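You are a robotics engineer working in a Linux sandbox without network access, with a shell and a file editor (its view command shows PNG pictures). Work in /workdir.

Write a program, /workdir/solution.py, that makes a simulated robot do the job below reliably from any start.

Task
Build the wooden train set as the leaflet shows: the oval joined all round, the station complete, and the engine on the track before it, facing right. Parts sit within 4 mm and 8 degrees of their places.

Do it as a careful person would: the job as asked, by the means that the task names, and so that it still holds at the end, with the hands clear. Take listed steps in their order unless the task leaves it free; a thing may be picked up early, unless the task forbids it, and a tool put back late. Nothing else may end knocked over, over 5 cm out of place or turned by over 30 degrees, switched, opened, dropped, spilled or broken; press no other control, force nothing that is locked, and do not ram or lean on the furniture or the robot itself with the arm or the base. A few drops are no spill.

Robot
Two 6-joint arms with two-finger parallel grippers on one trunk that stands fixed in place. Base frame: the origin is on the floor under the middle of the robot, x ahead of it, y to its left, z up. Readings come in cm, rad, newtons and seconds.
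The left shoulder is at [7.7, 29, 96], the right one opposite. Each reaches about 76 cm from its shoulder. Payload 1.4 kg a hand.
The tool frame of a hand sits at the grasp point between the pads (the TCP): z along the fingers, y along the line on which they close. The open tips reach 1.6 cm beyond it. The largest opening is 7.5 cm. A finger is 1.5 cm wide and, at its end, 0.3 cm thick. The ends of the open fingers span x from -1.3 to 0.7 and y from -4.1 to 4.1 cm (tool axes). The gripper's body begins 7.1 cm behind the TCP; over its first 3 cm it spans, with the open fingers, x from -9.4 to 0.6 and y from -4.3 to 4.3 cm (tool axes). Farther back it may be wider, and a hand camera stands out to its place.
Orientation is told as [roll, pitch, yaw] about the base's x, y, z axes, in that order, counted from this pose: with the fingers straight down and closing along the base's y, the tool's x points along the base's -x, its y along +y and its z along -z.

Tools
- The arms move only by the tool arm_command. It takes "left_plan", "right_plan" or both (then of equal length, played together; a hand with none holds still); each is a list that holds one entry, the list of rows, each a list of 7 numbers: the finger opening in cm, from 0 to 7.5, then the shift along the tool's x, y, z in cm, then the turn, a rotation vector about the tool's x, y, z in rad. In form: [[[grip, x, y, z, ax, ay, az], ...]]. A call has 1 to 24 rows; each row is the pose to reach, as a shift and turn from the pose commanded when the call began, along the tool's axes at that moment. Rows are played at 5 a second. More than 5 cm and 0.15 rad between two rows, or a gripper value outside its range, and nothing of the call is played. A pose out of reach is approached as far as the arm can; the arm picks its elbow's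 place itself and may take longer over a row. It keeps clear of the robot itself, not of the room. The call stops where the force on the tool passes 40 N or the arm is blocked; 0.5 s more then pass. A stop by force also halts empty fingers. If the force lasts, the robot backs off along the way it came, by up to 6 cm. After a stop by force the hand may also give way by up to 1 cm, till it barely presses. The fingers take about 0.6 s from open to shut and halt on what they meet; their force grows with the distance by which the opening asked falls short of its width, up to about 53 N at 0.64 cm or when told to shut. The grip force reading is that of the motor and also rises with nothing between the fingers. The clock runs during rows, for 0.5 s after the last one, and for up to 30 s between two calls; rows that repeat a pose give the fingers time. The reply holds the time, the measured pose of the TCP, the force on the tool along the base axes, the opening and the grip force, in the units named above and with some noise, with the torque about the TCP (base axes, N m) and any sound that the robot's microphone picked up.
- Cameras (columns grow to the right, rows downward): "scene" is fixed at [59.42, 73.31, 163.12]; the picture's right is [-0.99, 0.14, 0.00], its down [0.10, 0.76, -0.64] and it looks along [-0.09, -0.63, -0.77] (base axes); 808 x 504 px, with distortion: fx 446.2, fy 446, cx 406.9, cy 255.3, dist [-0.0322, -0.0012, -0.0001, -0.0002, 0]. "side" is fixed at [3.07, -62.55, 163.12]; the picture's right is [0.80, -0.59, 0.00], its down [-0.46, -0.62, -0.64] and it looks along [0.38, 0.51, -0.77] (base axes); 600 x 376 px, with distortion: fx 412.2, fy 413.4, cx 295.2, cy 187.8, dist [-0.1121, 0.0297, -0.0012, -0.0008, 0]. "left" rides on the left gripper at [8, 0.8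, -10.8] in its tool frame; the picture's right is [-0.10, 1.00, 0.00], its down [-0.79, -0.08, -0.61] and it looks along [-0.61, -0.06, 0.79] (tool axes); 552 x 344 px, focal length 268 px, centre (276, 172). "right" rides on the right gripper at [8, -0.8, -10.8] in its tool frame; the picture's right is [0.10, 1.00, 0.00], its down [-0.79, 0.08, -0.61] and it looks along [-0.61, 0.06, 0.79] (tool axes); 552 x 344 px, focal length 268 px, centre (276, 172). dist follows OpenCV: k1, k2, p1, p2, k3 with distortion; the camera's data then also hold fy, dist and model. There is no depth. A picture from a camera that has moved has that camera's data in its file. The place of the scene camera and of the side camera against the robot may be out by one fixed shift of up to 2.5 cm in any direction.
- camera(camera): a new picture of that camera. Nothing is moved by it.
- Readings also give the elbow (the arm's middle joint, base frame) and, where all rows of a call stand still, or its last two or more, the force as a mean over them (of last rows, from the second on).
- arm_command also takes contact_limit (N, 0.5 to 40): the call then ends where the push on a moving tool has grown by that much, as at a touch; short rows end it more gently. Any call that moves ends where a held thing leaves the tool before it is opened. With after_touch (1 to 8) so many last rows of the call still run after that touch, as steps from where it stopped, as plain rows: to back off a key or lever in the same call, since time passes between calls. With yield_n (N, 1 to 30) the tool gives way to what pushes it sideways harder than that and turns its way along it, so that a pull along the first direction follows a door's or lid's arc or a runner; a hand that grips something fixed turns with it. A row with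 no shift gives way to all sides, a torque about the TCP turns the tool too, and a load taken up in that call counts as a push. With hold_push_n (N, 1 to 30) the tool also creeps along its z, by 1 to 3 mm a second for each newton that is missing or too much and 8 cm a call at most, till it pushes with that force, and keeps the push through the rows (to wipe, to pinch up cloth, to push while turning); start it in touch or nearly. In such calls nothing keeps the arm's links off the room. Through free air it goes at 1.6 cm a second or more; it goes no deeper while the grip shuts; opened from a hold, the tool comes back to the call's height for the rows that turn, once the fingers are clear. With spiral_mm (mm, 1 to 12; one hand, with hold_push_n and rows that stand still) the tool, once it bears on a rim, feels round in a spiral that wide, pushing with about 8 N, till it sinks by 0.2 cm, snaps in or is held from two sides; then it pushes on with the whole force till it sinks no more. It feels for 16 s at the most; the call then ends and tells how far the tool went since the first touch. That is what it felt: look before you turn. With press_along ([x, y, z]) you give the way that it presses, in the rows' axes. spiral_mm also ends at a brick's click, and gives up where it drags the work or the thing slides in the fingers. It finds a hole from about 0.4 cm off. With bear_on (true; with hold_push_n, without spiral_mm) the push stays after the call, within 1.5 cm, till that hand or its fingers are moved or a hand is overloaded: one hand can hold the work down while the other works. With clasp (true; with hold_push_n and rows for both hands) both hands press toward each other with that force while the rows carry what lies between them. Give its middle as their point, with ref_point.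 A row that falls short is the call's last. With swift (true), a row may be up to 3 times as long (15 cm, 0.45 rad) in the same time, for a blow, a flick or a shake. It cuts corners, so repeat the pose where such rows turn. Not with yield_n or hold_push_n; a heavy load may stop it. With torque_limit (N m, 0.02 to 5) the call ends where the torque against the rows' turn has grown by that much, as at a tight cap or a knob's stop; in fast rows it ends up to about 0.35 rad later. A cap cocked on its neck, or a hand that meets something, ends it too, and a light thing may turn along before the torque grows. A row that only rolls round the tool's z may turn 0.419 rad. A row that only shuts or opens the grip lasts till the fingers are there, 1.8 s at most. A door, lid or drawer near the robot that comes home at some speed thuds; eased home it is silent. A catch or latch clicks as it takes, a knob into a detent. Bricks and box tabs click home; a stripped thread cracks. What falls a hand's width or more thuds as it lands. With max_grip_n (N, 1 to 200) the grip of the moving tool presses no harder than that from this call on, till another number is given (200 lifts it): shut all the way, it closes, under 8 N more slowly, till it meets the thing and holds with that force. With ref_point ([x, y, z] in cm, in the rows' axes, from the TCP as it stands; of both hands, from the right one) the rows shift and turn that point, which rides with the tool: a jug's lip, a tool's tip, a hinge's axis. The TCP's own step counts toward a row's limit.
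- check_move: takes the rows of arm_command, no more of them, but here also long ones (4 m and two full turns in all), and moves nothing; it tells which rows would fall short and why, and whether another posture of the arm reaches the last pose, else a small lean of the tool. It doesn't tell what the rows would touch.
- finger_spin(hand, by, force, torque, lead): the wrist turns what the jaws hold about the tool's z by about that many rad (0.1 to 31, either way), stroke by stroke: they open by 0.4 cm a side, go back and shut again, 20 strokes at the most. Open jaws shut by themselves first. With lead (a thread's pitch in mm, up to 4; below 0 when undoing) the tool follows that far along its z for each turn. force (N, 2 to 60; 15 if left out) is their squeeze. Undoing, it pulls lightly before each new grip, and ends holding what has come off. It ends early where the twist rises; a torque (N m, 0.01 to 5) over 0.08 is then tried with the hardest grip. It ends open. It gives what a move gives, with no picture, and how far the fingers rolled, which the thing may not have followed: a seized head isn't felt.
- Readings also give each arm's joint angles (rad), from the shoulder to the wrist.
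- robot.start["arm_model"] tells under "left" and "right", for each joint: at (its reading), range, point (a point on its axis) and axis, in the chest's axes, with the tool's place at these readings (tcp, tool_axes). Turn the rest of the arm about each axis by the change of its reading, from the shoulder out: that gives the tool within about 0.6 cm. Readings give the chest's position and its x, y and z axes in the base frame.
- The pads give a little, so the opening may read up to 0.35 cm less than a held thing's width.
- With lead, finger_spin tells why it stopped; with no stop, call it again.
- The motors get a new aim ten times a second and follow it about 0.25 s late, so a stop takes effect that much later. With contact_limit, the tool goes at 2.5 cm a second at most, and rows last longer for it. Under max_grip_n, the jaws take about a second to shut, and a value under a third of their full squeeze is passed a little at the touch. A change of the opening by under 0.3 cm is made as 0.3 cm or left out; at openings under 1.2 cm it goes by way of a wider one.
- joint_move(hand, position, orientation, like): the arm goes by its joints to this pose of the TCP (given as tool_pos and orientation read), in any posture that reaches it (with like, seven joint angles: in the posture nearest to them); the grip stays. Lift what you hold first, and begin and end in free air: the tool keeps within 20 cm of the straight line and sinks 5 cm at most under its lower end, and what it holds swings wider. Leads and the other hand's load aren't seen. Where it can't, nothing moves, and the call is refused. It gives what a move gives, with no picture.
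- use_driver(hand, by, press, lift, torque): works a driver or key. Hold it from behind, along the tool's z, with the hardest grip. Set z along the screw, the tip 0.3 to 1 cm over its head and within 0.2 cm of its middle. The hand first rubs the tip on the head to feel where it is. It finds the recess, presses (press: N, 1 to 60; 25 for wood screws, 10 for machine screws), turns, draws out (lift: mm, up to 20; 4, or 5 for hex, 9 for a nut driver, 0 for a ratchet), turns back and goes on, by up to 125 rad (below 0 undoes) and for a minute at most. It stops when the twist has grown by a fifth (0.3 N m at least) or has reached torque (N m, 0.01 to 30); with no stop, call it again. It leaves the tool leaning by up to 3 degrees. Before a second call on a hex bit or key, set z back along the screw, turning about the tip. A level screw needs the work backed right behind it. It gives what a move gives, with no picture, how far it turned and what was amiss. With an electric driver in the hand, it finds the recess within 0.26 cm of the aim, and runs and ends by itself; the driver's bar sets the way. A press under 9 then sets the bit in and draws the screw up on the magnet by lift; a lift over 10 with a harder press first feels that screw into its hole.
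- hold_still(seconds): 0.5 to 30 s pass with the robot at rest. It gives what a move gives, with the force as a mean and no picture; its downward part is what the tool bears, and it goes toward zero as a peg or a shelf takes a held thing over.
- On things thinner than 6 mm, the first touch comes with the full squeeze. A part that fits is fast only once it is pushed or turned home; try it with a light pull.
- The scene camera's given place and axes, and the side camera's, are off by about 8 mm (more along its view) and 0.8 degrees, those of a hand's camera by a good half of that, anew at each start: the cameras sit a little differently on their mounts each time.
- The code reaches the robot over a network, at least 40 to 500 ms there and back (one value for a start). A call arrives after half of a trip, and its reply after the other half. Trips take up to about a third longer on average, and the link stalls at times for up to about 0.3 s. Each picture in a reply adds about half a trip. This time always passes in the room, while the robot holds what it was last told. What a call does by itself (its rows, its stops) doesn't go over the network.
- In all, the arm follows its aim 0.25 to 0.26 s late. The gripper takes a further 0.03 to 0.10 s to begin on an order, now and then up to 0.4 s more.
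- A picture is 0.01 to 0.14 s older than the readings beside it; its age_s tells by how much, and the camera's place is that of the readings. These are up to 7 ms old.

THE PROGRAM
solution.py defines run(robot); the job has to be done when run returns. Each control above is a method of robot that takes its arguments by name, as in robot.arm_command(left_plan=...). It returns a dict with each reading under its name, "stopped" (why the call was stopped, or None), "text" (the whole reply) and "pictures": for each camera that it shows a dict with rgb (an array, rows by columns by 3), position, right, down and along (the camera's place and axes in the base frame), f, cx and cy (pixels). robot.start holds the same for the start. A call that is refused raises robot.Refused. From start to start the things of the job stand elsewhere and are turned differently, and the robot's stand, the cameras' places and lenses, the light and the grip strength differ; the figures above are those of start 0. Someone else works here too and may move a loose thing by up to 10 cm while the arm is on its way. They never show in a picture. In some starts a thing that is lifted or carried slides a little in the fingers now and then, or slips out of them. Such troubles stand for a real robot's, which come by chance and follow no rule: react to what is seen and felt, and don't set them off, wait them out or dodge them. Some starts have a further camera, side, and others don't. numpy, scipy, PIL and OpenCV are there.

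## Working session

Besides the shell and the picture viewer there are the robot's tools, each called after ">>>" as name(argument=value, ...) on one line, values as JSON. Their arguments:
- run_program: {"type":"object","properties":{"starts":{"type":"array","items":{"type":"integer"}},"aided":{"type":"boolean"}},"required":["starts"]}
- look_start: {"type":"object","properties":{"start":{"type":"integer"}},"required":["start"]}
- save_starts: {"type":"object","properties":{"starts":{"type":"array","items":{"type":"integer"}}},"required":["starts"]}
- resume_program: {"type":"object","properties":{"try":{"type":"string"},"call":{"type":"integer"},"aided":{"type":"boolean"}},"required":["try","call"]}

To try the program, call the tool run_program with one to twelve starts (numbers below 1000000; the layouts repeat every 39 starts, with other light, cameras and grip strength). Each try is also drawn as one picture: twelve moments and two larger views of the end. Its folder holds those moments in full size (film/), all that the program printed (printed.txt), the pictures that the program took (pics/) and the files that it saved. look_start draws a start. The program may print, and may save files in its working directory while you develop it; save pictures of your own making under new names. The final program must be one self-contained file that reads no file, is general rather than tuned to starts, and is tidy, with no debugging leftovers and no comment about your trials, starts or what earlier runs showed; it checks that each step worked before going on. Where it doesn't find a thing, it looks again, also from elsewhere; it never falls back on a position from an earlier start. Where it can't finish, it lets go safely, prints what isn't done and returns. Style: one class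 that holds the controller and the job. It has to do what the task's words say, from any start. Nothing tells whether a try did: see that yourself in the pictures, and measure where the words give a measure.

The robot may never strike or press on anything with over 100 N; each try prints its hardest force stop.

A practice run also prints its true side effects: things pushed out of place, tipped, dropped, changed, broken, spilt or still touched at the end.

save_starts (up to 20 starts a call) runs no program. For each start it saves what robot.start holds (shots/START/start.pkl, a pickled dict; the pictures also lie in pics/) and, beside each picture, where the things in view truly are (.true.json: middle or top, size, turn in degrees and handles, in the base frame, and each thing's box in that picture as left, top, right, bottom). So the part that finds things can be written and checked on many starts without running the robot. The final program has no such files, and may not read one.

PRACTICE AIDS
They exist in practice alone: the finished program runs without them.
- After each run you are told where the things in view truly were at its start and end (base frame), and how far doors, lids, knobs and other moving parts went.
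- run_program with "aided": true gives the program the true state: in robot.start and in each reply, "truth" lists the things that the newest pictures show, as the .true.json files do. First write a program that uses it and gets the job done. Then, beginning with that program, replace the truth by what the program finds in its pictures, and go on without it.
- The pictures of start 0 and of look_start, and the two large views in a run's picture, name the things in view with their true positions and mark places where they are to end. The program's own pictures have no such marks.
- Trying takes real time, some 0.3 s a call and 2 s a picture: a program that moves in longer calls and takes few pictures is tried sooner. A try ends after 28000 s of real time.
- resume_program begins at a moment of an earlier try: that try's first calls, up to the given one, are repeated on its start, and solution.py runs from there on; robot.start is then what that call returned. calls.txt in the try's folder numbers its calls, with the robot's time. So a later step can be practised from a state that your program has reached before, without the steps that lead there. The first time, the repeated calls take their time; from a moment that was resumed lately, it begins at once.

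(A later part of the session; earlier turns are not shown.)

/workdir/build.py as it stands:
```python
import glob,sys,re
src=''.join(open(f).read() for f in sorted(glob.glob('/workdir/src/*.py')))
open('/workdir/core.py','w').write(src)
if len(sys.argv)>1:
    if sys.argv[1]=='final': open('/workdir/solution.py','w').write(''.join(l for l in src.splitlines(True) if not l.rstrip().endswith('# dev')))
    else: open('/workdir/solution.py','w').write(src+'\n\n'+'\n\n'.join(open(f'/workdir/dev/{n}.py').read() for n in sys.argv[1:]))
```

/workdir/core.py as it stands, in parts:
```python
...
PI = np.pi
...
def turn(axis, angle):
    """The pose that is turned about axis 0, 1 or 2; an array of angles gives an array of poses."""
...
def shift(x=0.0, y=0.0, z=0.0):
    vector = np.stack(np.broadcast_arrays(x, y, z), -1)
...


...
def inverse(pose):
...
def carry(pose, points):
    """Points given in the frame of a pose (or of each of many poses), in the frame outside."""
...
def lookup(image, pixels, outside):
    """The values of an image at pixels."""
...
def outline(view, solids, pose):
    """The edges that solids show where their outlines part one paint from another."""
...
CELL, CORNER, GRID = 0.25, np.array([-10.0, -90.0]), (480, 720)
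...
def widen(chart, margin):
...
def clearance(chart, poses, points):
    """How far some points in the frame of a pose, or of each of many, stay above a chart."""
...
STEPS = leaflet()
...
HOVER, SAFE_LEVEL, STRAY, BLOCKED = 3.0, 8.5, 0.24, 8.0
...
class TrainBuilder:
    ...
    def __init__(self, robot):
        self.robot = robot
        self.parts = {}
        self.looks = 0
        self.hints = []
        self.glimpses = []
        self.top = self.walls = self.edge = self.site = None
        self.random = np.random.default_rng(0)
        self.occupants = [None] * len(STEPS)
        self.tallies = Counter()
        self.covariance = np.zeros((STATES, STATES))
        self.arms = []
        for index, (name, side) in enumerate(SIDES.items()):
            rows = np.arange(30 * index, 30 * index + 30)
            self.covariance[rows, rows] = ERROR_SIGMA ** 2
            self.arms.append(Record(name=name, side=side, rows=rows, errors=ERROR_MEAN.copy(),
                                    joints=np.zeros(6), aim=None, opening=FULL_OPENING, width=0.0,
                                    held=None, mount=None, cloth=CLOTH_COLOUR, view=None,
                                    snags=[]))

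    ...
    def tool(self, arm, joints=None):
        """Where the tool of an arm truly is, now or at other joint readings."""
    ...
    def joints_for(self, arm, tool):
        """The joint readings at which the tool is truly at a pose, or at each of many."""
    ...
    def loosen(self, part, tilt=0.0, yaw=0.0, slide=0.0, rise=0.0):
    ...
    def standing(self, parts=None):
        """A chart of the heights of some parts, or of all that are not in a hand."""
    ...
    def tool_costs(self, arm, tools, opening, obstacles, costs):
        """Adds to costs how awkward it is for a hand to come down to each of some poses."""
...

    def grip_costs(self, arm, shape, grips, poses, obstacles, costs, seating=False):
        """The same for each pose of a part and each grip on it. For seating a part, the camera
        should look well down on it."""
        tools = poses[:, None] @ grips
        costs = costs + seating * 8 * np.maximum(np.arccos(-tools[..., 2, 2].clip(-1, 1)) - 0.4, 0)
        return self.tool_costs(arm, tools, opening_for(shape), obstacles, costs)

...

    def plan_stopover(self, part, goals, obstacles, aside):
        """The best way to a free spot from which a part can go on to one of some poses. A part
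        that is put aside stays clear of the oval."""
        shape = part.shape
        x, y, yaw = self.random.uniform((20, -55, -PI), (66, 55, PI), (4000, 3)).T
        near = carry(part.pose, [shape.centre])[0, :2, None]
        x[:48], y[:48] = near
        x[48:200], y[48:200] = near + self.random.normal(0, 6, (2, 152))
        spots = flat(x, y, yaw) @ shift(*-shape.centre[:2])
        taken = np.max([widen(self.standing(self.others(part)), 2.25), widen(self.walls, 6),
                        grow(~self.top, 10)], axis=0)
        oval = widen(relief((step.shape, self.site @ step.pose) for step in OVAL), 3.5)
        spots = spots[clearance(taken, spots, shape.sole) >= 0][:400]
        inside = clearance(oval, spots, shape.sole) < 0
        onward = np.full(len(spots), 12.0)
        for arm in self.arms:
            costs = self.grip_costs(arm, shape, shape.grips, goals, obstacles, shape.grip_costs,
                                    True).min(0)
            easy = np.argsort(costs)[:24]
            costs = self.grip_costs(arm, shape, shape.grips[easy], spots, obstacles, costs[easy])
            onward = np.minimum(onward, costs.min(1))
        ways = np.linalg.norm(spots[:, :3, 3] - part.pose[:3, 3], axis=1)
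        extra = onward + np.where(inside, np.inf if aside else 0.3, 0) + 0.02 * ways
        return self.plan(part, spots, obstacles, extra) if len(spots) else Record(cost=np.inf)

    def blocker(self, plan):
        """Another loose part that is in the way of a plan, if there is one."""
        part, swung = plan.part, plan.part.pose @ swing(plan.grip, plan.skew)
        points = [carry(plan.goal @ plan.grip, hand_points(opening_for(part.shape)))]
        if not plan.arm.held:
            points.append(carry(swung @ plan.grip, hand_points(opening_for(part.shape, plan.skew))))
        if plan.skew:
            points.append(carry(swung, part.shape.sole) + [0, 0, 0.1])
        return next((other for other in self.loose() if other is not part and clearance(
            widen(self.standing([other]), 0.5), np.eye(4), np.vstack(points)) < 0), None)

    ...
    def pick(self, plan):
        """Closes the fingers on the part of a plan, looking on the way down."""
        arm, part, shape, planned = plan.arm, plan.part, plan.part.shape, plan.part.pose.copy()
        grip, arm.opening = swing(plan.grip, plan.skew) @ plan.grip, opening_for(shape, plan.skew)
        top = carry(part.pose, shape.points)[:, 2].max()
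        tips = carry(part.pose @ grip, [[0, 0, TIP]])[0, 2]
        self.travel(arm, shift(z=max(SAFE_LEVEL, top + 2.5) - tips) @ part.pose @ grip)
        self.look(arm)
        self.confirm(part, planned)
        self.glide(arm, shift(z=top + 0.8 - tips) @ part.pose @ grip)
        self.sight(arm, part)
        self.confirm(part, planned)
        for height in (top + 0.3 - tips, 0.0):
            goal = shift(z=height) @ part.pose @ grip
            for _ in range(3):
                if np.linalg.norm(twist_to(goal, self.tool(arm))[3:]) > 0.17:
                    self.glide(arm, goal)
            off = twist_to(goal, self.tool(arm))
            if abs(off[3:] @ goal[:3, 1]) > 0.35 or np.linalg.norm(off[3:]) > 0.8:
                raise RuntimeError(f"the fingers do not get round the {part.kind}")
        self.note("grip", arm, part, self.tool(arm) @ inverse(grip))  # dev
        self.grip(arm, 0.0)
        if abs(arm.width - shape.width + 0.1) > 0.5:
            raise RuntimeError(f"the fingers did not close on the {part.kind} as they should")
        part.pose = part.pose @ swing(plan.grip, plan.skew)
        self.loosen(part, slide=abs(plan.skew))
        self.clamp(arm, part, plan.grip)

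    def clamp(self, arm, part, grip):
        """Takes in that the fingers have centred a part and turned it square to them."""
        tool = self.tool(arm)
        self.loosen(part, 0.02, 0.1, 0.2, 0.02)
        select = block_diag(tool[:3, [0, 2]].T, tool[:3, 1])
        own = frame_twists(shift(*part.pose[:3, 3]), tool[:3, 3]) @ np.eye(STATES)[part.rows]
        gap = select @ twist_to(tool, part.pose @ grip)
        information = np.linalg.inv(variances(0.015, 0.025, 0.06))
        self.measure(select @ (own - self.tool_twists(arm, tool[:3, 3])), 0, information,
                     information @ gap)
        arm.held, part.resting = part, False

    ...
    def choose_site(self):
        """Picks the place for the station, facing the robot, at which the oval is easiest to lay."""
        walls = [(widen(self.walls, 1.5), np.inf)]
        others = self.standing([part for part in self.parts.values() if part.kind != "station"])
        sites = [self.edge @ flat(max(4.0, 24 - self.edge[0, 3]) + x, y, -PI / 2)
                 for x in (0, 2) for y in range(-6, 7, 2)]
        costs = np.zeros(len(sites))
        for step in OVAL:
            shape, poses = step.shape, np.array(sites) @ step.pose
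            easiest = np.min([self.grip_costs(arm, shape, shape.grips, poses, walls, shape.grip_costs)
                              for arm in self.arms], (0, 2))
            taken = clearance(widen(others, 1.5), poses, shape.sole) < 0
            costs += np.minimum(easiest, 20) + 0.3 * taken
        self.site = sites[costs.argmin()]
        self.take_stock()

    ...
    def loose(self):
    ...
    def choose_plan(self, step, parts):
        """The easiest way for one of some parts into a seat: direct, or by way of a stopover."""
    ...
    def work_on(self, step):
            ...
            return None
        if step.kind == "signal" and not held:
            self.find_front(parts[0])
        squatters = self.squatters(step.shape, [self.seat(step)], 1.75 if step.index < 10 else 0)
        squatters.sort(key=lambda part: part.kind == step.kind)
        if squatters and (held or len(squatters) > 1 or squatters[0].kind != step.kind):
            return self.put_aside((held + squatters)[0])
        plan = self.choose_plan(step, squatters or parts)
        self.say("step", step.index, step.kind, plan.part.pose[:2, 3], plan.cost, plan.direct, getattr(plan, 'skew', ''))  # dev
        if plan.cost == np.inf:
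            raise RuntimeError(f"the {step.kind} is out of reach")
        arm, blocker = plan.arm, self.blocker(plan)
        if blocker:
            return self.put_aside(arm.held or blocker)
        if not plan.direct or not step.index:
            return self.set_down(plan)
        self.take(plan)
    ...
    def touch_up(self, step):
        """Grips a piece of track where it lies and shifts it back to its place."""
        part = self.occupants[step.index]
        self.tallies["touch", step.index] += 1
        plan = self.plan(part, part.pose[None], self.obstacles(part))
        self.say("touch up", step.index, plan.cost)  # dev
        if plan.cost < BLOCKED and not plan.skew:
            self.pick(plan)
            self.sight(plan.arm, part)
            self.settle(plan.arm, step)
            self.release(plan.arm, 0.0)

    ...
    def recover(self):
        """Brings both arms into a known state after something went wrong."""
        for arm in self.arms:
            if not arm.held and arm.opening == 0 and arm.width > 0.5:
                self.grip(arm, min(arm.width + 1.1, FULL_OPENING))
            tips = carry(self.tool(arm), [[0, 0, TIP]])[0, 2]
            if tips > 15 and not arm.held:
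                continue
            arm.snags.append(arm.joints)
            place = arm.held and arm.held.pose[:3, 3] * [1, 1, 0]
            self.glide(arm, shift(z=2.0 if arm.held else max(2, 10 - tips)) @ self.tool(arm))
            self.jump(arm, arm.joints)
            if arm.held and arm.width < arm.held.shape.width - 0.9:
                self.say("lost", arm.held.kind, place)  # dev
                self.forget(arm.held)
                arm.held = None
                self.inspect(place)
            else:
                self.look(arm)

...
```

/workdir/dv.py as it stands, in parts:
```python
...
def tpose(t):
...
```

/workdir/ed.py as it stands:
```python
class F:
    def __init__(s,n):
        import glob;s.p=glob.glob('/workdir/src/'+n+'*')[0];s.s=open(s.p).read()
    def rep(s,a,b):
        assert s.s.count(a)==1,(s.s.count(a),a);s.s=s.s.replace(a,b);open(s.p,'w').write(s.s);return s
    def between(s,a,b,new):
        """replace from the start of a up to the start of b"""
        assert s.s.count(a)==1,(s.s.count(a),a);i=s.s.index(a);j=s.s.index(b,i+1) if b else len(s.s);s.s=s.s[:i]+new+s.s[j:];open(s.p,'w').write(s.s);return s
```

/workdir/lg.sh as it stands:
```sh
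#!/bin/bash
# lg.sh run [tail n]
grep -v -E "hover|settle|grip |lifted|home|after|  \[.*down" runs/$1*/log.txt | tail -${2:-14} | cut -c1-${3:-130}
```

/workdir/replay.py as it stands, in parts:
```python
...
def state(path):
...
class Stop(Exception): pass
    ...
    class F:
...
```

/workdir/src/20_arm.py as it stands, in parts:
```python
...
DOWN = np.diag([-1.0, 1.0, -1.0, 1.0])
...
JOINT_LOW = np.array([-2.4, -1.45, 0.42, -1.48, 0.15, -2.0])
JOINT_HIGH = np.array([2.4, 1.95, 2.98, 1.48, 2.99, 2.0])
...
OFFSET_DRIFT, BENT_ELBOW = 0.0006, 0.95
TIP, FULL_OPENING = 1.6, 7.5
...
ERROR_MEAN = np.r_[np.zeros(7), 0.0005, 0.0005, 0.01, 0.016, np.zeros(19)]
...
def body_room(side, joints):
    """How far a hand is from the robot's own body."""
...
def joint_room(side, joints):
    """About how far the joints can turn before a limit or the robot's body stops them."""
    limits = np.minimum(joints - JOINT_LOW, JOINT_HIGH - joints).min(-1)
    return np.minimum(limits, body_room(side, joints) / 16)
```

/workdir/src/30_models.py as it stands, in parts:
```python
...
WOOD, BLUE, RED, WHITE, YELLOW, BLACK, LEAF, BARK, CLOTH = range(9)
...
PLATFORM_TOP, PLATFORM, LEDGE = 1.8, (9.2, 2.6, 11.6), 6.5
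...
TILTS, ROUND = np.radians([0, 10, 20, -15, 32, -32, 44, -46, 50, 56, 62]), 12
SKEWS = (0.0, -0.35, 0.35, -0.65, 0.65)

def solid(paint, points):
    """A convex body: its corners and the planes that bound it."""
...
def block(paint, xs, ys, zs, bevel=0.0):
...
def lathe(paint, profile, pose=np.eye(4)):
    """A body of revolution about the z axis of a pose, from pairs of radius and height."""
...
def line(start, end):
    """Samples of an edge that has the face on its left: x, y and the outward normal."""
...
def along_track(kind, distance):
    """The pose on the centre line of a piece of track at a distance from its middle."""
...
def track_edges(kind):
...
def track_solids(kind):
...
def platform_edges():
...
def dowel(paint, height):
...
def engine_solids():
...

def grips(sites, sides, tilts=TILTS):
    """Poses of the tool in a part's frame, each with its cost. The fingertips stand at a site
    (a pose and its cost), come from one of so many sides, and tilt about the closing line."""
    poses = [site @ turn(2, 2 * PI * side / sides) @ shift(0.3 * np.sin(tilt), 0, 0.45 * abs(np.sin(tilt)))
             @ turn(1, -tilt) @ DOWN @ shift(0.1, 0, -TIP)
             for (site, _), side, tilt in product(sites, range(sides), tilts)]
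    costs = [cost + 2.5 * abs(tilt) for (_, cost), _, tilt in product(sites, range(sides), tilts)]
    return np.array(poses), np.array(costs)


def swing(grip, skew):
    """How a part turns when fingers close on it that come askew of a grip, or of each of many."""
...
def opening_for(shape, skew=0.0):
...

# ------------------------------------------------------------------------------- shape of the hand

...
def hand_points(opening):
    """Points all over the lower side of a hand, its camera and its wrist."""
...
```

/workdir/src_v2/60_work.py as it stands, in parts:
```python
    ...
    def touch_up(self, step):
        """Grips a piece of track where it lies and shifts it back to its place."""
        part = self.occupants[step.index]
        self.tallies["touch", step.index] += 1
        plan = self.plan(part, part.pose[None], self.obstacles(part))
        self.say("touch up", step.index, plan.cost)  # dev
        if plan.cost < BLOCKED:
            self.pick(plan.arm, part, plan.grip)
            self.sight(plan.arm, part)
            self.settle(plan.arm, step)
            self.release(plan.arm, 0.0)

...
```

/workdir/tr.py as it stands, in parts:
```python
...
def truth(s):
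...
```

```bash
cd /workdir && python3 - <<'E'
from ed import F
f=F('20')
f.rep("return np.minimum(limits, body_room(side, joints) / 16)","return np.minimum(limits, (body_room(side, joints) + 0.6) / 16)")
f=F('30')
f.rep("SKEWS = (0.0, -0.35, 0.35, -0.65, 0.65)","SKEWS = (0.0, -0.3, 0.3, -0.5, 0.5, -0.65, 0.65)")
f.between("def grips(sites","# ------------------------------------------------------------------------------- shape of the hand",'''def grasp(width, sites, sides, tilts=TILTS, skew=0.0, extra=0.0):
    """A way to hold a part: its grips, which are poses of the tool in the part's frame, and their
    costs. The fingertips stand at a site (a pose and its cost), come from one of so many sides,
    and tilt about the closing line. Fingers that come askew swing the part round as they close."""
    choices = list(product(sites, range(sides), tilts))
    grips = [site @ turn(2, 2 * PI * side / sides)
             @ shift(0.3 * np.sin(tilt), 0, 0.45 * abs(np.sin(tilt)))
             @ turn(1, -tilt) @ DOWN @ shift(0.1, 0, -TIP) for (site, _), side, tilt in choices]
    swings = [site @ turn(2, skew) @ inverse(site) for (site, _), _, _ in choices]
    costs = [extra + cost + 2.5 * abs(tilt) for (_, cost), _, tilt in choices]
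    return Record(width=width, opening=min(width + 1.4 + 3.5 * abs(skew), FULL_OPENING), skew=skew,
                  grips=np.array(grips), swings=np.array(swings), costs=np.array(costs))


def flat_grasps(width, sites, sides, tilts=TILTS, ends=()):
    """The plain grasp of a part with flat sides, and spare ones: askew, or at its very ends."""
    return [grasp(width, sites, sides, tilts)] + [
        grasp(width, [*sites, *ends], sides, tilts, skew, 1.5 + 2 * abs(skew)) for skew in SKEWS]


def bar_grasps(kind, width, distances, end):
    sites = [(along_track(kind, distance) @ shift(z=0.2), 0.15 * abs(distance))
             for distance in distances]
    ends = [(along_track(kind, distance) @ shift(z=0.2), 2.0) for distance in (-end, end)]
    return flat_grasps(width, sites, 2, TILTS[:9], ends)


def model(solids, key, grasps=(), count=1, folds=1, edges=None):
    """A kind of part: its bodies, the paint to look for, its grasps (the first being the one to
    seat it with), how many the set has, in how many turns it looks the same, and the edges of its
    top faces if these are to be fitted instead of its outline."""
    points = np.vstack([body.points for body in solids])
    low, high = points.min(0), points.max(0)
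    grid = [np.linspace(low[i], high[i], int((high - low)[i] / 1.3) + 2) for i in (0, 1)]
    return Record(solids=solids, key=key, grasps=grasps, count=count, folds=folds, edges=edges,
                  points=points, centre=(low + high) / 2, sole=np.array(list(product(*grid, [0.0]))))


MODELS = {
    "station": model(
        track_solids("straight")
        + [block(BLUE, (-PLATFORM[0], PLATFORM[0]), PLATFORM[1:], (0, PLATFORM_TOP)),
           block(BLUE, (-LEDGE, LEDGE), (2, PLATFORM[1]), (0, PLATFORM_TOP))],
        BLUE, [grasp(4.35, [(shift(0, 6, PLATFORM_TOP - 0.5) @ turn(2, PI / 2), 0)], 2, TILTS[:4])],
        edges=np.vstack([track_edges("straight"), platform_edges()])),
    "curve": model(track_solids("curve"), WOOD, bar_grasps("curve", 4.0, range(-2, 3), 3.0),
                   count=8, edges=track_edges("curve")),
    "straight": model(track_solids("straight"), WOOD,
                      bar_grasps("straight", 4.0, range(-4, 5, 2), 5.8), edges=track_edges("straight")),
    "engine": model(engine_solids(), RED, flat_grasps(2.8, [(shift(-2.2, 0, 2.9), 0)], 2)),
    "roof": model([solid(RED, [(x, side * y, z) for x, side in product((-4.8, 4.8), (-1, 1))
                               for y, z in ((2.1, 0), (2.1, 1.2), (0, 2.6))])],
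                  RED, bar_grasps("roof", 4.2, (-2, 0, 2), 3.4), folds=2),
    "signal": model([dowel(YELLOW, 4.1), block(BLACK, (-0.75, 0.75), (-0.75, 0.75), (4, 7), 0.13)],
                    YELLOW, flat_grasps(1.5, [(shift(z=4.8), 0)], 4)),
    "post": model([dowel(WHITE, 6.0)], WHITE, [grasp(1.5, [(shift(z=4.0), 0)], ROUND)], count=2,
                  folds=ROUND),
    "tree": model([dowel(BARK, 2.7),
                   lathe(LEAF, ((1.38, 2.6), (1.57, 2.83), (1.49, 4.08), (0.29, 6.6)))],
                  LEAF, [grasp(3.15, [(shift(z=2.2), 0)], ROUND)], count=2, folds=ROUND),
}


''')
f=F('60')
f.between("    def grip_costs(self","    def plan_stopover",'''    def seating_costs(self, arm, shape, poses, obstacles, costs=0.0):
        """The same for each seat of a part and each plain grip. The camera should look well down."""
        plain = shape.grasps[0]
        tools = poses[:, None] @ plain.grips
        costs = costs + 8 * np.maximum(np.arccos(-tools[..., 2, 2].clip(-1, 1)) - 0.4, 0)
        return self.tool_costs(arm, tools, plain.opening, obstacles, costs)

    def pick_costs(self, arm, part, way, obstacles):
        """The cost of each grip of a grasp, on a part where it lies."""
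        poses, costs = part.pose @ way.swings, way.costs
        if way.skew:
            costs = costs + sum(np.where(clearance(chart, poses, part.shape.sole) < -0.1, price, 0)
                                for chart, price in obstacles)
            obstacles = obstacles + [(widen(self.standing([part]), 0.25), np.inf)]
        return self.tool_costs(arm, poses @ way.grips, way.opening, obstacles, costs)

    def plan(self, part, goals, obstacles, extra=None):
        """The easiest way to take a part straight to its seat or, given an extra cost for each,
        to one of some spots."""
        shape, best, holder = part.shape, Record(cost=np.inf, part=part), self.holder(part)
        ways = shape.grasps[:1] if extra is None or holder else shape.grasps
        for way, arm in product(ways, [holder] if holder else self.arms):
            if holder:
                grips, costs = (inverse(part.pose) @ self.tool(arm))[None], np.zeros(1)
            else:
                grips, costs = way.grips, self.pick_costs(arm, part, way, obstacles)
            if extra is None and not holder:
                costs = self.seating_costs(arm, shape, goals, obstacles, costs)
            else:
                costs = costs + (0 if extra is None else extra[:, None])
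                costs = self.tool_costs(arm, goals[:, None] @ grips, way.width + 1.4, obstacles,
                                        np.where(costs < best.cost, costs, np.inf))
            goal, grip = np.unravel_index(costs.argmin(), costs.shape)
            if costs[goal, grip] < best.cost:
                best = Record(cost=costs[goal, grip], part=part, arm=arm, goal=goals[goal], way=way,
                              grip=grips[grip], swing=way.swings[grip])
        return best

''')
f.rep("""            costs = self.grip_costs(arm, shape, shape.grips, goals, obstacles, shape.grip_costs,
                                    True).min(0)
            easy = np.argsort(costs)[:24]
            costs = self.grip_costs(arm, shape, shape.grips[easy], spots, obstacles, costs[easy])
""","""            costs = self.seating_costs(arm, shape, goals, obstacles, plain.costs).min(0)
            easy = np.argsort(costs)[:24]
            costs = self.tool_costs(arm, spots[:, None] @ plain.grips[easy], plain.opening,
                                    obstacles, costs[easy])
""")
f.rep("""        shape = part.shape
        x, y, yaw = self.random""","""        shape, plain = part.shape, part.shape.grasps[0]
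        x, y, yaw = self.random""")
f.between("        part, swung = plan.part","        return next((other for other in self.loose() if other is not part and clearance(",'''        part, way, swung = plan.part, plan.way, plan.part.pose @ plan.swing
        points = [carry(plan.goal @ plan.grip, hand_points(way.width + 1.4))]
        if not plan.arm.held:
            points.append(carry(swung @ plan.grip, hand_points(way.opening)))
        if way.skew:
            points.append(carry(swung, part.shape.sole) + [0, 0, 0.1])
''')
f.rep("grip, arm.opening = swing(plan.grip, plan.skew) @ plan.grip, opening_for(shape, plan.skew)","grip, arm.opening = plan.swing @ plan.grip, plan.way.opening")
f.rep("if abs(arm.width - shape.width + 0.1) > 0.5:","if abs(arm.width - plan.way.width + 0.1) > 0.5:")
f.rep("""        part.pose = part.pose @ swing(plan.grip, plan.skew)
        self.loosen(part, slide=abs(plan.skew))
""","""        part.pose = part.pose @ plan.swing
        self.loosen(part, slide=abs(plan.way.skew))
""")
f.rep("arm.held, part.resting = part, False","arm.held, arm.firm, part.resting = part, arm.width, False")
f.rep("if arm.held and arm.width < arm.held.shape.width - 0.9:","if arm.held and arm.width < arm.firm - 0.8:")
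f.rep("if plan.cost < BLOCKED and not plan.skew:","if plan.cost < BLOCKED:")
f.rep("""            easiest = np.min([self.grip_costs(arm, shape, shape.grips, poses, walls, shape.grip_costs)
                              for arm in self.arms], (0, 2))""","""            plain = shape.grasps[0]
            easiest = np.min([self.tool_costs(arm, poses[:, None] @ plain.grips, plain.opening, walls,
                                              plain.costs) for arm in self.arms], (0, 2))""")
f.rep("plan.cost, plan.direct, getattr(plan, 'skew', ''))  # dev","plan.cost, plan.direct, plan.cost < 99 and plan.way.skew)  # dev")
f=F('50')
f.rep("held=None, mount=None,","held=None, firm=0.0, mount=None,")
E
python3 build.py rec log main; cat > t27.py <<'E'
# pick costs for the true start poses, alone on the table
from replay import *
b=state('runs/024_start4/S0293.pkl');b.parts={}
for a in b.arms: a.errors[:]=ERROR_MEAN;a.snags=[]
for s in range(39):
    out=[]
    for t in truth(s):
        k,P=tpose(t);p=Record(shape=MODELS[k],pose=P)
        T=np.array([min(b.pick_costs(a,p,w,[(np.zeros(GRID),np.inf)]).min() for a in b.arms) for w in p.shape.grasps])
        if T[0]>3.5: out.append('%s (%.0f,%.0f) %s'%(k,*P[:2,3],T.round(1)))
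    if out: print(s,*out)
import time
for r,n,i in (('024_start1',514,16),('024_start4',293,8)):
    b=state('runs/%s/S%04d.pkl'%(r,n));st=STEPS[i]
    for p in b.loose():
        if p.kind==st.kind:
            t=time.time();pl=b.choose_plan(st,[p]);print(p.pose[:3,3],pl.cost,pl.direct,pl.way.skew,pl.goal[:2,3],time.time()-t)
E
python3 t27.py
```

```text
0 tree (80,45) [inf]
4 curve (63,39) [4.7 6.2 4.4 inf 4.4 6.  5.  8.5] curve (21,36) [inf 6.7 5.1 5.6 4.7 4.9 inf inf]
5 curve (18,-22) [inf inf inf inf inf inf inf inf]
6 curve (72,39) [inf inf inf 5.5 inf 5.2 inf 6.7]
13 curve (77,-12) [inf inf inf inf inf inf inf inf]
20 curve (61,41) [4.7 6.2 5.1 4.4 inf 4.8 5.7 4.8]
22 curve (66,-13) [inf 7.6 4.8 inf 4.9 inf 5.3 inf]
26 curve (66,23) [inf inf 9.2 7.3 5.8 5.2 8.2 6.3]
27 curve (64,48) [inf inf 5.7 inf 6.4 inf 5.3 inf]
31 curve (19,41) [3.6 5.1 4.3 5.9 4.3 5.1 inf inf]
33 curve (64,38) [inf inf 5.4 5.1 inf inf 5.9 5.5]
36 straight (21,-30) [inf inf inf 4.8 5.4 4.2 5.4 4.4]
[61.861 55.961  0.   ] 6.477497308017338 False -0.65 [49.649 39.598] 0.3098444938659668
[20.375 36.077  0.001] 5.807941062504474 False 0.5 [32.271 36.123] 0.33365726470947266
[63.055 38.962  0.   ] 7.3979076046385845 False 0.5 [42.403 45.615] 0.29685306549072266
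```

```bash
cd /workdir && python3 - <<'E'
from ed import F
f=F('20')
f.between("def joint_room(side",None,'''def joint_room(joints):
    """How far the joints are from their limits."""
    return np.minimum(joints - JOINT_LOW, JOINT_HIGH - joints).min(-1)


def awkwardness(side, joints):
    """A cost for being near a joint's limit, the robot's body or full stretch."""
    room, body = joint_room(joints), body_room(side, joints)
    costs = (0.06 / np.minimum(room, body / 16).clip(0.025) + (0.4 - body).clip(0)
             + 2 * (BENT_ELBOW - joints[..., 2]).clip(0))
    return np.where((room > 0.05) & (body > -0.5), costs, np.inf)


''')
f=F('60')
f.rep("""            room, stretch = joint_room(arm.side, joints), np.maximum(BENT_ELBOW - joints[:, 2], 0)
            costs[able] += 0.8 * sum(abs(joints - snag).max(1) < 0.25 for snag in arm.snags)
            costs[able] += np.where(room > 0.05, 0.06 / np.maximum(room, 0.05) + 2 * stretch, np.inf)
""","""            snags = sum(abs(joints - snag).max(1) < 0.25 for snag in arm.snags)
            costs[able] += awkwardness(arm.side, joints) + 0.8 * snags
""")
f.rep("""            able = (joint_room(arm.side, self.joints_for(arm, tools)) > 0.15) & ~lookup(hidden, pixels, True)
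""","""            joints = self.joints_for(arm, tools)
            able = ((joint_room(joints) > 0.15) & (body_room(arm.side, joints) > 2.4)
                    & ~lookup(hidden, pixels, True))
""")
E
python3 build.py rec log main; python3 t27.py
```

```text
0 tree (80,45) [inf]
4 curve (63,39) [4.7 6.2 4.4 inf 4.4 6.  5.  8.5] curve (21,36) [7.8 8.5 6.2 7.1 5.4 5.6 9.2 9.4]
5 curve (18,-22) [ inf  inf  inf  inf 12.3  inf  inf  inf]
6 curve (72,39) [inf inf inf 5.5 inf 5.2 inf 6.7]
10 curve (22,-12) [4.2 5.7 4.1 4.8 4.2 4.4 4.7 5. ]
13 curve (77,-12) [inf inf inf inf inf inf inf inf]
20 curve (61,41) [4.7 6.2 5.1 4.4 inf 4.8 5.7 4.8]
22 curve (66,-13) [inf 7.6 4.8 inf 4.9 inf 5.3 inf]
26 curve (66,23) [inf inf 9.2 7.3 5.8 5.2 8.2 6.3]
27 curve (64,48) [inf inf 5.7 inf 6.4 inf 5.3 inf]
31 curve (19,41) [4.9 5.7 5.  7.1 4.6 5.9 inf inf]
33 curve (64,38) [inf inf 5.4 5.1 inf inf 5.9 5.5]
36 straight (21,-30) [ 8.5 10.   9.7  5.5  7.3  4.7  6.8  4.9]
[61.861 55.961  0.   ] 6.477497308017338 False -0.65 [49.649 39.598] 0.30545806884765625
[20.375 36.077  0.001] 6.92502913375454 False -0.5 [28.388 46.302] 0.35568761825561523
[63.055 38.962  0.   ] 7.415413124942073 False 0.5 [42.403 45.615] 0.310380220413208
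```

>>> run_program(starts=[43,40,44,61,75,65])

```text
start 43: the program ran to its end; ended at 1439 s after 868 calls; force stops 0; side effects: none; picture: runs/027_start43/film.png
truly, at the start (base frame, cm): toy station middle [40.1, 17.5, 74.9], turned -167.0 degrees; curved track middle [38.8, -0.4, 74.6], turned 67.0 degrees; curved track middle [48.2, -11.8, 74.6], turned 172.0 degrees; curved track middle [36.8, -21.5, 74.6], turned 111.0 degrees; curved track middle [23.2, -11.6, 74.6], turned -76.0 degrees; straight track middle [27.3, -35.2, 74.6], turned 29.0 degrees; curved track middle [62.9, 39.0, 74.6], turned 87.0 degrees; curved track middle [44.5, 34.6, 74.6], turned -60.0 degrees; curved track middle [32.3, 35.0, 74.6], turned 102.0 degrees; curved track middle [20.8, 35.5, 74.6], turned -91.0 degrees; toy engine middle [36.6, 53.0, 76.6], turned 61.0 degrees; roof post middle [55.5, -21.1, 77.0], turned 85.0 degrees; roof post middle [25.4, -25.9, 77.0], turned 176.0 degrees; toy signal middle [60.4, -23.5, 77.5], turned -105.0 degrees; toy tree middle [49.4, 50.2, 77.3], turned -31.0 degrees; toy tree middle [53.2, -41.0, 77.3], turned -139.0 degrees
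truly, at the end (base frame, cm): toy station middle [30.5, 6.1, 74.9], turned -90.0 degrees; curved track middle [32.4, -10.4, 74.6], turned -23.0 degrees; curved track middle [39.8, -10.1, 74.6], turned 22.0 degrees; curved track middle [44.9, -4.6, 74.6], turned 67.0 degrees; curved track middle [26.9, -5.3, 74.6], turned -68.0 degrees; straight track middle [45.8, 6.8, 74.6], turned 90.0 degrees; curved track middle [26.5, 16.6, 74.6], turned -113.0 degrees; curved track middle [39.1, 22.4, 74.6], turned 157.0 degrees; curved track middle [44.6, 17.3, 74.6], turned 112.0 degrees; curved track middle [31.7, 22.1, 74.6], turned -158.0 degrees; toy engine middle [25.7, 6.3, 77.5], turned -90.0 degrees; roof post middle [55.5, -21.1, 77.0], turned 85.0 degrees; roof post middle [25.4, -25.9, 77.0], turned 176.0 degrees; toy signal middle [29.7, -1.5, 78.0], turned -90.0 degrees; toy tree middle [35.7, 13.6, 77.8], turned -57.0 degrees; toy tree middle [39.6, -2.9, 75.7], turned -50.0 degrees
8 retries;  [868 t=1439] END sta 0.0/0.0/0, cur 0.9/0.0/1, cur 1.3/0.1/0, cur 1.2/0.1/0, cur 1.2/0.1/0, str 1.0/0.2/0, cur 1.7/0.0/0, cur 1.2/-0.0/1, cur 1.1/0.0/1, cur 0.6/-0.0/0, eng 2.1/-0.1/0, sig 1.7/-1.3/0, tre 0.5/-0.2/0, TREE, POST, POST, ROOF

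start 40: the program ran to its end; ended at 1602 s after 1001 calls; force stops 0; side effects: none; picture: runs/027_start40/film.png
truly, at the start (base frame, cm): toy station middle [43.5, 7.3, 74.9], turned -91.0 degrees; curved track middle [57.8, -14.4, 74.6], turned -3.0 degrees; curved track middle [50.7, -25.3, 74.6], turned 91.0 degrees; curved track middle [42.3, -17.7, 74.6], turned -98.0 degrees; curved track middle [31.4, -21.1, 74.6], turned -98.0 degrees; straight track middle [37.5, -38.1, 74.6], turned 144.0 degrees; curved track middle [60.7, 35.1, 74.6], turned 12.0 degrees; curved track middle [52.0, 24.7, 74.6], turned 40.0 degrees; curved track middle [42.3, 37.4, 74.6], turned 92.0 degrees; curved track middle [34.5, 38.6, 74.6], turned -101.0 degrees; toy engine middle [39.7, 50.6, 76.6], turned -111.0 degrees; roof post middle [55.2, 2.7, 77.0], turned 38.0 degrees; roof post middle [44.6, -26.2, 77.0], turned -5.0 degrees; toy signal middle [71.1, -22.7, 77.5], turned -124.0 degrees; toy tree middle [50.1, 34.4, 77.3], turned -11.0 degrees; toy tree middle [67.1, -32.0, 77.3], turned 50.0 degrees
truly, at the end (base frame, cm): toy station middle [34.8, 5.9, 74.9], turned -89.0 degrees; curved track middle [49.3, -4.5, 74.6], turned 69.0 degrees; curved track middle [44.4, -10.0, 74.6], turned 23.0 degrees; curved track middle [36.9, -10.6, 74.6], turned -22.0 degrees; curved track middle [30.7, 16.5, 74.6], turned -112.0 degrees; straight track middle [50.0, 6.9, 74.6], turned 90.0 degrees; curved track middle [35.7, 22.0, 74.6], turned -157.0 degrees; curved track middle [48.7, 17.4, 74.6], turned 113.0 degrees; curved track middle [31.3, -5.5, 74.6], turned -67.0 degrees; curved track middle [43.1, 22.4, 74.6], turned 158.0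 degrees; toy engine middle [30.0, 6.0, 77.5], turned -89.0 degrees; roof post middle [55.2, 2.7, 77.0], turned 38.0 degrees; roof post middle [44.6, -26.2, 77.0], turned -5.0 degrees; toy signal middle [35.2, 2.7, 76.6], turned 18.0 degrees; toy tree middle [50.1, 34.4, 77.3], turned -11.0 degrees; toy tree middle [67.1, -32.0, 77.3], turned 50.0 degrees
11 retries;  [1001 t=1602] END sta 0.0/0.0/0, cur 0.6/0.3/0, cur 1.1/0.2/0, cur 0.3/0.2/0, cur 5.1/0.2/2, str 0.1/0.2/0, cur 0.9/0.2/1, cur 0.3/0.2/1, cur 0.9/0.1/1, cur 1.2/0.1/0, eng 1.9/-0.2/1, SIGNAL, TREE, TREE, POST, POST, ROOF

start 44: the program ran to its end; ended at 417 s after 328 calls; force stops 0; side effects: none; picture: runs/027_start44/film.png
truly, at the start (base frame, cm): toy station middle [27.8, 3.3, 74.9], turned -84.0 degrees; curved track middle [46.6, -9.3, 74.6], turned -11.0 degrees; curved track middle [35.6, -20.5, 74.6], turned 94.0 degrees; curved track middle [28.7, -22.7, 74.6], turned -92.0 degrees; curved track middle [18.1, -22.6, 74.6], turned -98.0 degrees; straight track middle [21.2, -33.0, 74.6], turned -8.0 degrees; curved track middle [51.3, 28.9, 74.6], turned -14.0 degrees; curved track middle [39.3, 38.0, 74.6], turned -85.0 degrees; curved track middle [24.4, 20.2, 74.6], turned 147.0 degrees; curved track middle [23.8, 40.6, 74.6], turned 169.0 degrees; toy engine middle [19.9, 49.4, 76.6], turned 17.0 degrees; roof post middle [61.4, -32.8, 77.0], turned 86.0 degrees; roof post middle [36.8, -30.2, 77.0], turned -65.0 degrees; toy signal middle [54.5, -15.8, 77.5], turned -85.0 degrees; toy tree middle [30.9, 29.2, 77.3], turned 59.0 degrees; toy tree middle [53.2, -20.5, 77.3], turned -100.0 degrees
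truly, at the end (base frame, cm): toy station middle [30.7, 4.4, 74.9], turned -89.0 degrees; curved track middle [40.3, -11.6, 74.6], turned 23.0 degrees; curved track middle [27.2, -7.1, 74.6], turned -67.0 degrees; curved track middle [32.8, -12.0, 74.6], turned -22.0 degrees; curved track middle [18.1, -22.6, 74.6], turned -98.0 degrees; straight track middle [46.0, 5.4, 74.6], turned 91.0 degrees; curved track middle [31.6, 20.5, 74.6], turned -157.0 degrees; curved track middle [45.4, -6.0, 74.6], turned 68.0 degrees; curved track middle [44.7, 15.9, 74.6], turned 113.0 degrees; curved track middle [39.2, 20.9, 74.6], turned 158.0 degrees; toy engine middle [19.9, 49.4, 76.6], turned 17.0 degrees; roof post middle [61.4, -32.8, 77.0], turned 86.0 degrees; roof post middle [36.8, -30.2, 77.0], turned -65.0 degrees; toy signal middle [54.5, -15.8, 77.5], turned -85.0 degrees; toy tree middle [30.9, 29.2, 77.3], turned 59.0 degrees; toy tree middle [53.2, -20.5, 77.3], turned -100.0 degrees
6 retries;  [328 t=417] END sta 0.0/0.0/0, cur 1.0/0.1/0, cur 0.9/0.1/0, cur 0.7/0.2/0, cur 0.7/0.1/0, str 0.9/0.1/0, cur 0.5/0.1/0, cur 1.3/0.0/0, cur 0.5/0.0/0, CURVE, ENGINE, SIGNAL, TREE, TREE, POST, POST, ROOF

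start 61: the program ran to its end; ended at 783 s after 610 calls; force stops 0; side effects: none; picture: runs/027_start61/film.png
truly, at the start (base frame, cm): toy station middle [47.0, 6.2, 74.9], turned -17.0 degrees; curved track middle [66.2, -12.9, 74.6], turned 86.0 degrees; curved track middle [58.4, -15.1, 74.6], turned 79.0 degrees; curved track middle [46.6, -25.4, 74.6], turned -95.0 degrees; curved track middle [42.4, -12.1, 74.6], turned -74.0 degrees; straight track middle [55.5, -38.6, 74.6], turned 99.0 degrees; curved track middle [60.8, 43.5, 74.6], turned -6.0 degrees; curved track middle [57.4, 27.3, 74.6], turned -84.0 degrees; curved track middle [48.1, 27.0, 74.6], turned -70.0 degrees; curved track middle [37.1, 25.4, 74.6], turned -86.0 degrees; toy engine middle [47.1, 56.9, 76.6], turned 92.0 degrees; roof post middle [73.6, -15.3, 77.0], turned -158.0 degrees; roof post middle [49.3, -13.8, 77.0], turned 173.0 degrees; toy signal middle [61.2, -37.1, 77.5], turned -106.0 degrees; toy tree middle [40.9, 45.1, 77.3], turned 122.0 degrees; toy tree middle [63.1, -44.8, 77.3], turned 71.0 degrees
truly, at the end (base frame, cm): toy station middle [39.6, -5.8, 74.9], turned -89.0 degrees; curved track middle [35.5, 4.8, 74.6], turned -112.0 degrees; curved track middle [41.6, -22.2, 74.6], turned -22.0 degrees; curved track middle [36.1, -17.2, 74.6], turned -67.0 degrees; curved track middle [49.2, -21.8, 74.6], turned 22.0 degrees; straight track middle [54.9, -4.7, 74.6], turned 91.0 degrees; curved track middle [40.6, 10.3, 74.6], turned -157.0 degrees; curved track middle [53.5, 5.9, 74.6], turned 114.0 degrees; curved track middle [47.9, 10.7, 74.6], turned 158.0 degrees; curved track middle [54.1, -16.2, 74.6], turned 68.0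 degrees; toy engine middle [34.8, -5.6, 77.6], turned -89.0 degrees; roof post middle [40.8, -8.8, 77.5], turned -79.0 degrees; roof post middle [40.7, -2.8, 77.5], turned -56.0 degrees; toy signal middle [38.8, -13.2, 78.0], turned -90.0 degrees; toy tree middle [44.7, 1.7, 77.8], turned -138.0 degrees; toy tree middle [44.9, -13.2, 77.8], turned 89.0 degrees
1 retries;  [610 t=783] END sta 0.0/0.0/0, cur 0.9/-0.0/0, cur 1.0/-0.1/0, cur 1.0/-0.1/1, cur 1.0/-0.1/0, str 0.7/-0.0/0, cur 1.8/-0.0/1, cur 0.8/-0.1/0, cur 1.1/0.0/0, cur 0.6/0.0/0, eng 2.1/-0.6/0, sig 0.7/-0.7/1, tre 3.1/-6.1/0, tre 2.4/-0.4/0, pos 0.9/-0.4/0, pos 0.7/-0.1/0, roo 1.2/0.2/1

start 75: the program ran to its end; ended at 824 s after 586 calls; force stops 1, the hardest at 40 N; side effects: none; picture: runs/027_start75/film.png
truly, at the start (base frame, cm): toy station middle [35.6, 8.4, 74.9], turned -73.0 degrees; curved track middle [47.4, -8.0, 74.6], turned -22.0 degrees; curved track middle [38.8, -28.0, 74.6], turned 157.0 degrees; curved track middle [33.6, -11.7, 74.6], turned 87.0 degrees; curved track middle [23.5, -13.6, 74.6], turned -83.0 degrees; straight track middle [21.6, -31.1, 74.6], turned -83.0 degrees; curved track middle [51.6, 28.6, 74.6], turned 84.0 degrees; curved track middle [35.3, 28.2, 74.6], turned -156.0 degrees; curved track middle [38.7, 43.0, 74.6], turned 14.0 degrees; curved track middle [23.2, 38.2, 74.6], turned -88.0 degrees; toy engine middle [36.7, 53.4, 76.6], turned 151.0 degrees; roof post middle [57.0, -25.5, 77.0], turned -14.0 degrees; roof post middle [39.1, -34.7, 77.0], turned -35.0 degrees; toy signal middle [55.8, -14.1, 77.5], turned -71.0 degrees; toy tree middle [49.3, 60.3, 77.3], turned 18.0 degrees; toy tree middle [42.7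, -19.4, 77.3], turned 79.0 degrees
truly, at the end (base frame, cm): toy station middle [31.0, 5.8, 74.9], turned -91.0 degrees; curved track middle [40.1, -10.4, 74.6], turned 22.0 degrees; curved track middle [27.3, 16.5, 74.6], turned -113.0 degrees; curved track middle [32.7, -10.7, 74.6], turned -24.0 degrees; curved track middle [27.2, -5.6, 74.6], turned -69.0 degrees; straight track middle [46.3, 6.4, 74.6], turned 89.0 degrees; curved track middle [45.2, -4.9, 74.6], turned 67.0 degrees; curved track middle [45.3, 16.9, 74.6], turned 112.0 degrees; curved track middle [39.8, 22.0, 74.6], turned 157.0 degrees; curved track middle [32.4, 21.8, 74.6], turned -158.0 degrees; toy engine middle [26.1, 6.0, 77.6], turned -91.0 degrees; roof post middle [32.1, 2.7, 77.5], turned 99.0 degrees; roof post middle [32.2, 8.8, 77.5], turned -120.0 degrees; toy signal middle [30.0, -1.8, 78.0], turned -90.0 degrees; toy tree middle [36.0, -1.9, 77.8], turned -108.0 degrees; toy tree middle [36.3, 13.2, 77.8], turned 67.0 degrees
2 retries;  [586 t=824] END sta 0.0/0.0/0, cur 0.8/-0.0/0, cur 1.0/-0.0/1, cur 0.8/0.0/1, cur 0.2/0.0/0, str 0.6/0.0/0, cur 1.0/0.0/0, cur 0.3/0.1/1, cur 0.3/0.0/1, cur 1.0/0.0/0, eng 1.8/-0.2/0, sig 1.6/-1.4/1, tre 0.9/-2.0/0, tre 2.4/0.5/0, pos 0.9/-0.1/0, pos 0.6/0.3/0, roo 1.1/0.5/0

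start 65: the program ran to its end; ended at 748 s after 565 calls; force stops 0; side effects: none; picture: runs/027_start65/film.png
truly, at the start (base frame, cm): toy station middle [48.6, -1.2, 74.9], turned 9.0 degrees; curved track middle [58.9, -17.5, 74.6], turned 46.0 degrees; curved track middle [43.5, -31.4, 74.6], turned 71.0 degrees; curved track middle [38.4, -16.4, 74.6], turned 35.0 degrees; curved track middle [32.8, -28.9, 74.6], turned -96.0 degrees; straight track middle [40.9, -42.5, 74.6], turned -4.0 degrees; curved track middle [66.1, 23.9, 74.6], turned 86.0 degrees; curved track middle [51.5, 21.1, 74.6], turned -99.0 degrees; curved track middle [43.0, 27.1, 74.6], turned 94.0 degrees; curved track middle [34.7, 27.6, 74.6], turned -102.0 degrees; toy engine middle [45.2, 44.6, 76.6], turned -137.0 degrees; roof post middle [33.1, -50.9, 77.0], turned 103.0 degrees; roof post middle [67.4, -40.5, 77.0], turned -104.0 degrees; toy signal middle [51.9, -44.4, 77.5], turned -95.0 degrees; toy tree middle [66.3, 2.7, 77.3], turned 1.0 degrees; toy tree middle [65.4, -51.4, 77.3], turned 90.0 degrees
truly, at the end (base frame, cm): toy station middle [35.0, -6.3, 74.9], turned -91.0 degrees; curved track middle [49.4, -17.0, 74.6], turned 67.0 degrees; curved track middle [36.7, -22.7, 74.6], turned -23.0 degrees; curved track middle [44.3, -22.5, 74.6], turned 22.0 degrees; curved track middle [31.3, -17.5, 74.6], turned -68.0 degrees; straight track middle [50.3, -5.5, 74.6], turned 89.0 degrees; curved track middle [36.3, 9.8, 74.6], turned -159.0 degrees; curved track middle [31.2, 4.4, 74.6], turned -113.0 degrees; curved track middle [43.8, 10.0, 74.6], turned 156.0 degrees; curved track middle [49.3, 5.0, 74.6], turned 112.0 degrees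; toy engine middle [30.2, -6.0, 77.6], turned -90.0 degrees; roof post middle [36.2, -3.2, 77.5], turned -30.0 degrees; roof post middle [36.2, -9.2, 77.5], turned 122.0 degrees; toy signal middle [34.1, -13.8, 78.0], turned -90.0 degrees; toy tree middle [40.1, -13.8, 77.8], turned 49.0 degrees; toy tree middle [40.3, 1.2, 77.8], turned -66.0 degrees
2 retries;  [565 t=748] END sta 0.0/0.0/0, cur 0.5/-0.0/0, cur 1.0/-0.0/0, cur 1.0/-0.2/1, cur 1.0/-0.1/0, str 0.6/-0.1/0, cur 1.5/0.0/0, cur 0.8/0.1/1, cur 0.7/0.0/1, cur 0.9/0.0/0, eng 2.2/-0.4/0, sig 0.9/-1.9/1, tre 1.6/-1.3/0, tre 2.2/-1.5/0, pos 0.7/0.4/0, pos 0.6/0.3/0, roo 1.8/0.1/0
```

```bash
cd /workdir; ./lg.sh 027_start43 70 110; echo; ./lg.sh 027_start44 14 110; for s in 61 75 65; do echo; grep -B1 -A1 Trying runs/027_start$s/log.txt | cut -c1-140; done
```

```text
[679 t=1071] search ['tree'] [ 48. -18.   0.]
[681 t=1074] search ['tree'] [48.  0.  0.]
[684 t=1083] search ['tree'] [75.25 70.76  1.5 ]
[687 t=1090] search ['tree'] [48. 18.  0.]
[689 t=1094] search ['tree'] [48. 36.  0.]
[691 t=1097] search ['tree'] [48. 54.  0.]
[693 t=1100] search ['tree'] [ 66. -36.   0.]
[696 t=1107] search ['tree'] [66. 36.  0.]
[699 t=1114] search ['tree'] [66. 54.  0.]
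Trying again: the tree is not to be found
[704 t=1120] search ['tree'] [ 28. -36.   0.]
[707 t=1125] search ['tree'] [ 28. -18.   0.]
[709 t=1128] search ['tree'] [28.  0.  0.]
[712 t=1135] search ['tree'] [28. 18.  0.]
[714 t=1138] search ['tree'] [28. 36.  0.]
[716 t=1142] search ['tree'] [28. 54.  0.]
[719 t=1148] search ['tree'] [ 48. -36.   0.]
[722 t=1155] search ['tree'] [ 48. -18.   0.]
[725 t=1161] search ['tree'] [48.  0.  0.]
[727 t=1164] search ['tree'] [34.23 71.43  1.5 ]
[730 t=1172] search ['tree'] [25.83 71.4   1.5 ]
[732 t=1174] search ['tree'] [40.75 -2.35  1.5 ]
[735 t=1182] search ['tree'] [53.73 71.74  1.5 ]
[738 t=1191] search ['tree'] [48. 18.  0.]
[740 t=1196] search ['tree'] [ 81.3  -50.24   1.5 ]
[743 t=1203] search ['tree'] [ 81.38 -41.53   1.5 ]
[745 t=1206] search ['tree'] [48. 36.  0.]
[748 t=1214] search ['tree'] [48. 54.  0.]
[750 t=1216] search ['tree'] [ 66. -36.   0.]
[753 t=1225] search ['tree'] [66. 36.  0.]
[756 t=1231] search ['tree'] [66. 54.  0.]
Trying again: the tree is not to be found
[761 t=1238] touch up 9 2.35
[776 t=1255] search ['tree'] [18.66 67.52  1.5 ]
[778 t=1260] search ['tree'] [ 28. -36.   0.]
[781 t=1267] search ['tree'] [40.51 -3.68  1.5 ]
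[783 t=1271] search ['tree'] [ 28. -18.   0.]
[785 t=1276] search ['tree'] [28.  0.  0.]
[788 t=1283] search ['tree'] [28. 18.  0.]
[790 t=1286] search ['tree'] [28. 36.  0.]
[792 t=1290] search ['tree'] [28. 54.  0.]
[794 t=1294] search ['tree'] [ 48. -36.   0.]
[797 t=1301] search ['tree'] [ 48. -18.   0.]
[800 t=1308] search ['tree'] [48.  0.  0.]
[803 t=1317] search ['tree'] [48. 18.  0.]
[805 t=1320] search ['tree'] [48. 36.  0.]
[808 t=1327] search ['tree'] [48. 54.  0.]
[810 t=1330] search ['tree'] [ 66. -36.   0.]
[813 t=1338] search ['tree'] [66. 36.  0.]
[816 t=1345] search ['tree'] [66. 54.  0.]
Trying again: the tree is not to be found
[821 t=1350] search ['tree'] [ 28. -36.   0.]
[824 t=1356] search ['tree'] [ 28. -18.   0.]
[826 t=1358] search ['tree'] [40.55 -3.03  1.5 ]
[829 t=1365] search ['tree'] [28.  0.  0.]
[831 t=1368] search ['tree'] [28. 18.  0.]
[833 t=1371] search ['tree'] [ 37.32 -52.29   1.5 ]
[836 t=1377] search ['tree'] [28. 36.  0.]
[839 t=1382] search ['tree'] [28. 54.  0.]
[841 t=1386] search ['tree'] [ 48. -36.   0.]
[845 t=1396] search ['tree'] [ 48. -18.   0.]
[847 t=1399] search ['tree'] [48.  0.  0.]
[849 t=1403] search ['tree'] [48. 18.  0.]
[852 t=1410] search ['tree'] [48. 36.  0.]
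[854 t=1414] search ['tree'] [48. 54.  0.]
[856 t=1416] search ['tree'] [ 66. -36.   0.]
[859 t=1422] search ['tree'] [66. 36.  0.]
[862 t=1428] search ['tree'] [66. 54.  0.]
Trying again: the tree is not to be found
[868 t=1439] END sta 0.0/0.0/0, cur 0.9/0.0/1, cur 1.3/0.1/0, cur 1.2/0.1/0, cur 1.2/0.1/0, str 1.0/0.2/0, cur

[295 t=375] step 8 curve [49.56 29.95] 0.5 True 0.0
[317 t=401] step 9 curve [ 18.21 -22.14] 14.11 False -0.5
Trying again: the right arm was stopped: None
[324 t=410] step 9 curve [ 18.2  -22.14] inf True False
Trying again: the curve is out of reach
[327 t=412] step 9 curve [ 18.2  -22.14] inf True False
Trying again: the curve is out of reach
[327 t=412] step 9 curve [ 18.2  -22.14] inf True False
Trying again: the curve is out of reach
[327 t=412] step 9 curve [ 18.2  -22.14] inf True False
Trying again: the curve is out of reach
[327 t=412] step 9 curve [ 18.2  -22.14] inf True False
Trying again: the curve is out of reach
[328 t=417] END sta 0.0/0.0/0, cur 1.0/0.1/0, cur 0.9/0.1/0, cur 0.7/0.2/0, cur 0.7/0.1/0, str 0.9/0.1/0, cur 

  [555] lifted roof l d=[ 0.3  0.2 -0.8] rot=[-0.3  0.3  0.1] q=0.96 w=4.13
Trying again: the left arm was stopped: stopped in row 5 (left hand): the held thing left the tool; the commanded pose is now the measured o
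[558 t=701] lost roof [67.72 22.77  0.  ]

  [34] grip station l d=[ 0.9 -0.4 -0.3] rot=[-0.1 -0.3  0.1] q=1.00 w=5.72
Trying again: the left arm was stopped: stopped in row 1 (left hand): the force on the tool passed its limit at 40 N (the readings are from 
[39 t=62] step 0 station [31.37  6.51] 1.15 True 0.0
--
  [234] hover straight r d=[ 0.3 -1.2 11. ] rot=[-0.6  0.2 -0.9] q=0.97 w=3.91
Trying again: the straight does not go into its seat
[239 t=313] step 5 straight [46.26  4.03] 2.75 False 0.0

  [254] lifted curve l d=[-0.3  0.2  0.6] rot=[ 0.4 -0.5  1.4] q=0.85 w=3.98
Trying again: the left arm was stopped: stopped in row 7 (left hand): the held thing left the tool; the commanded pose is now the measured o
[257 t=329] lost curve [40.63 12.91  0.  ]
--
[396 t=519] step 12 tree [ 65.22 -51.11] 3.1 False 0.0
Trying again: the fingers do not get round the tree
[406 t=532] step 12 tree [ 65.16 -51.13] 3.16 False 0.0
```

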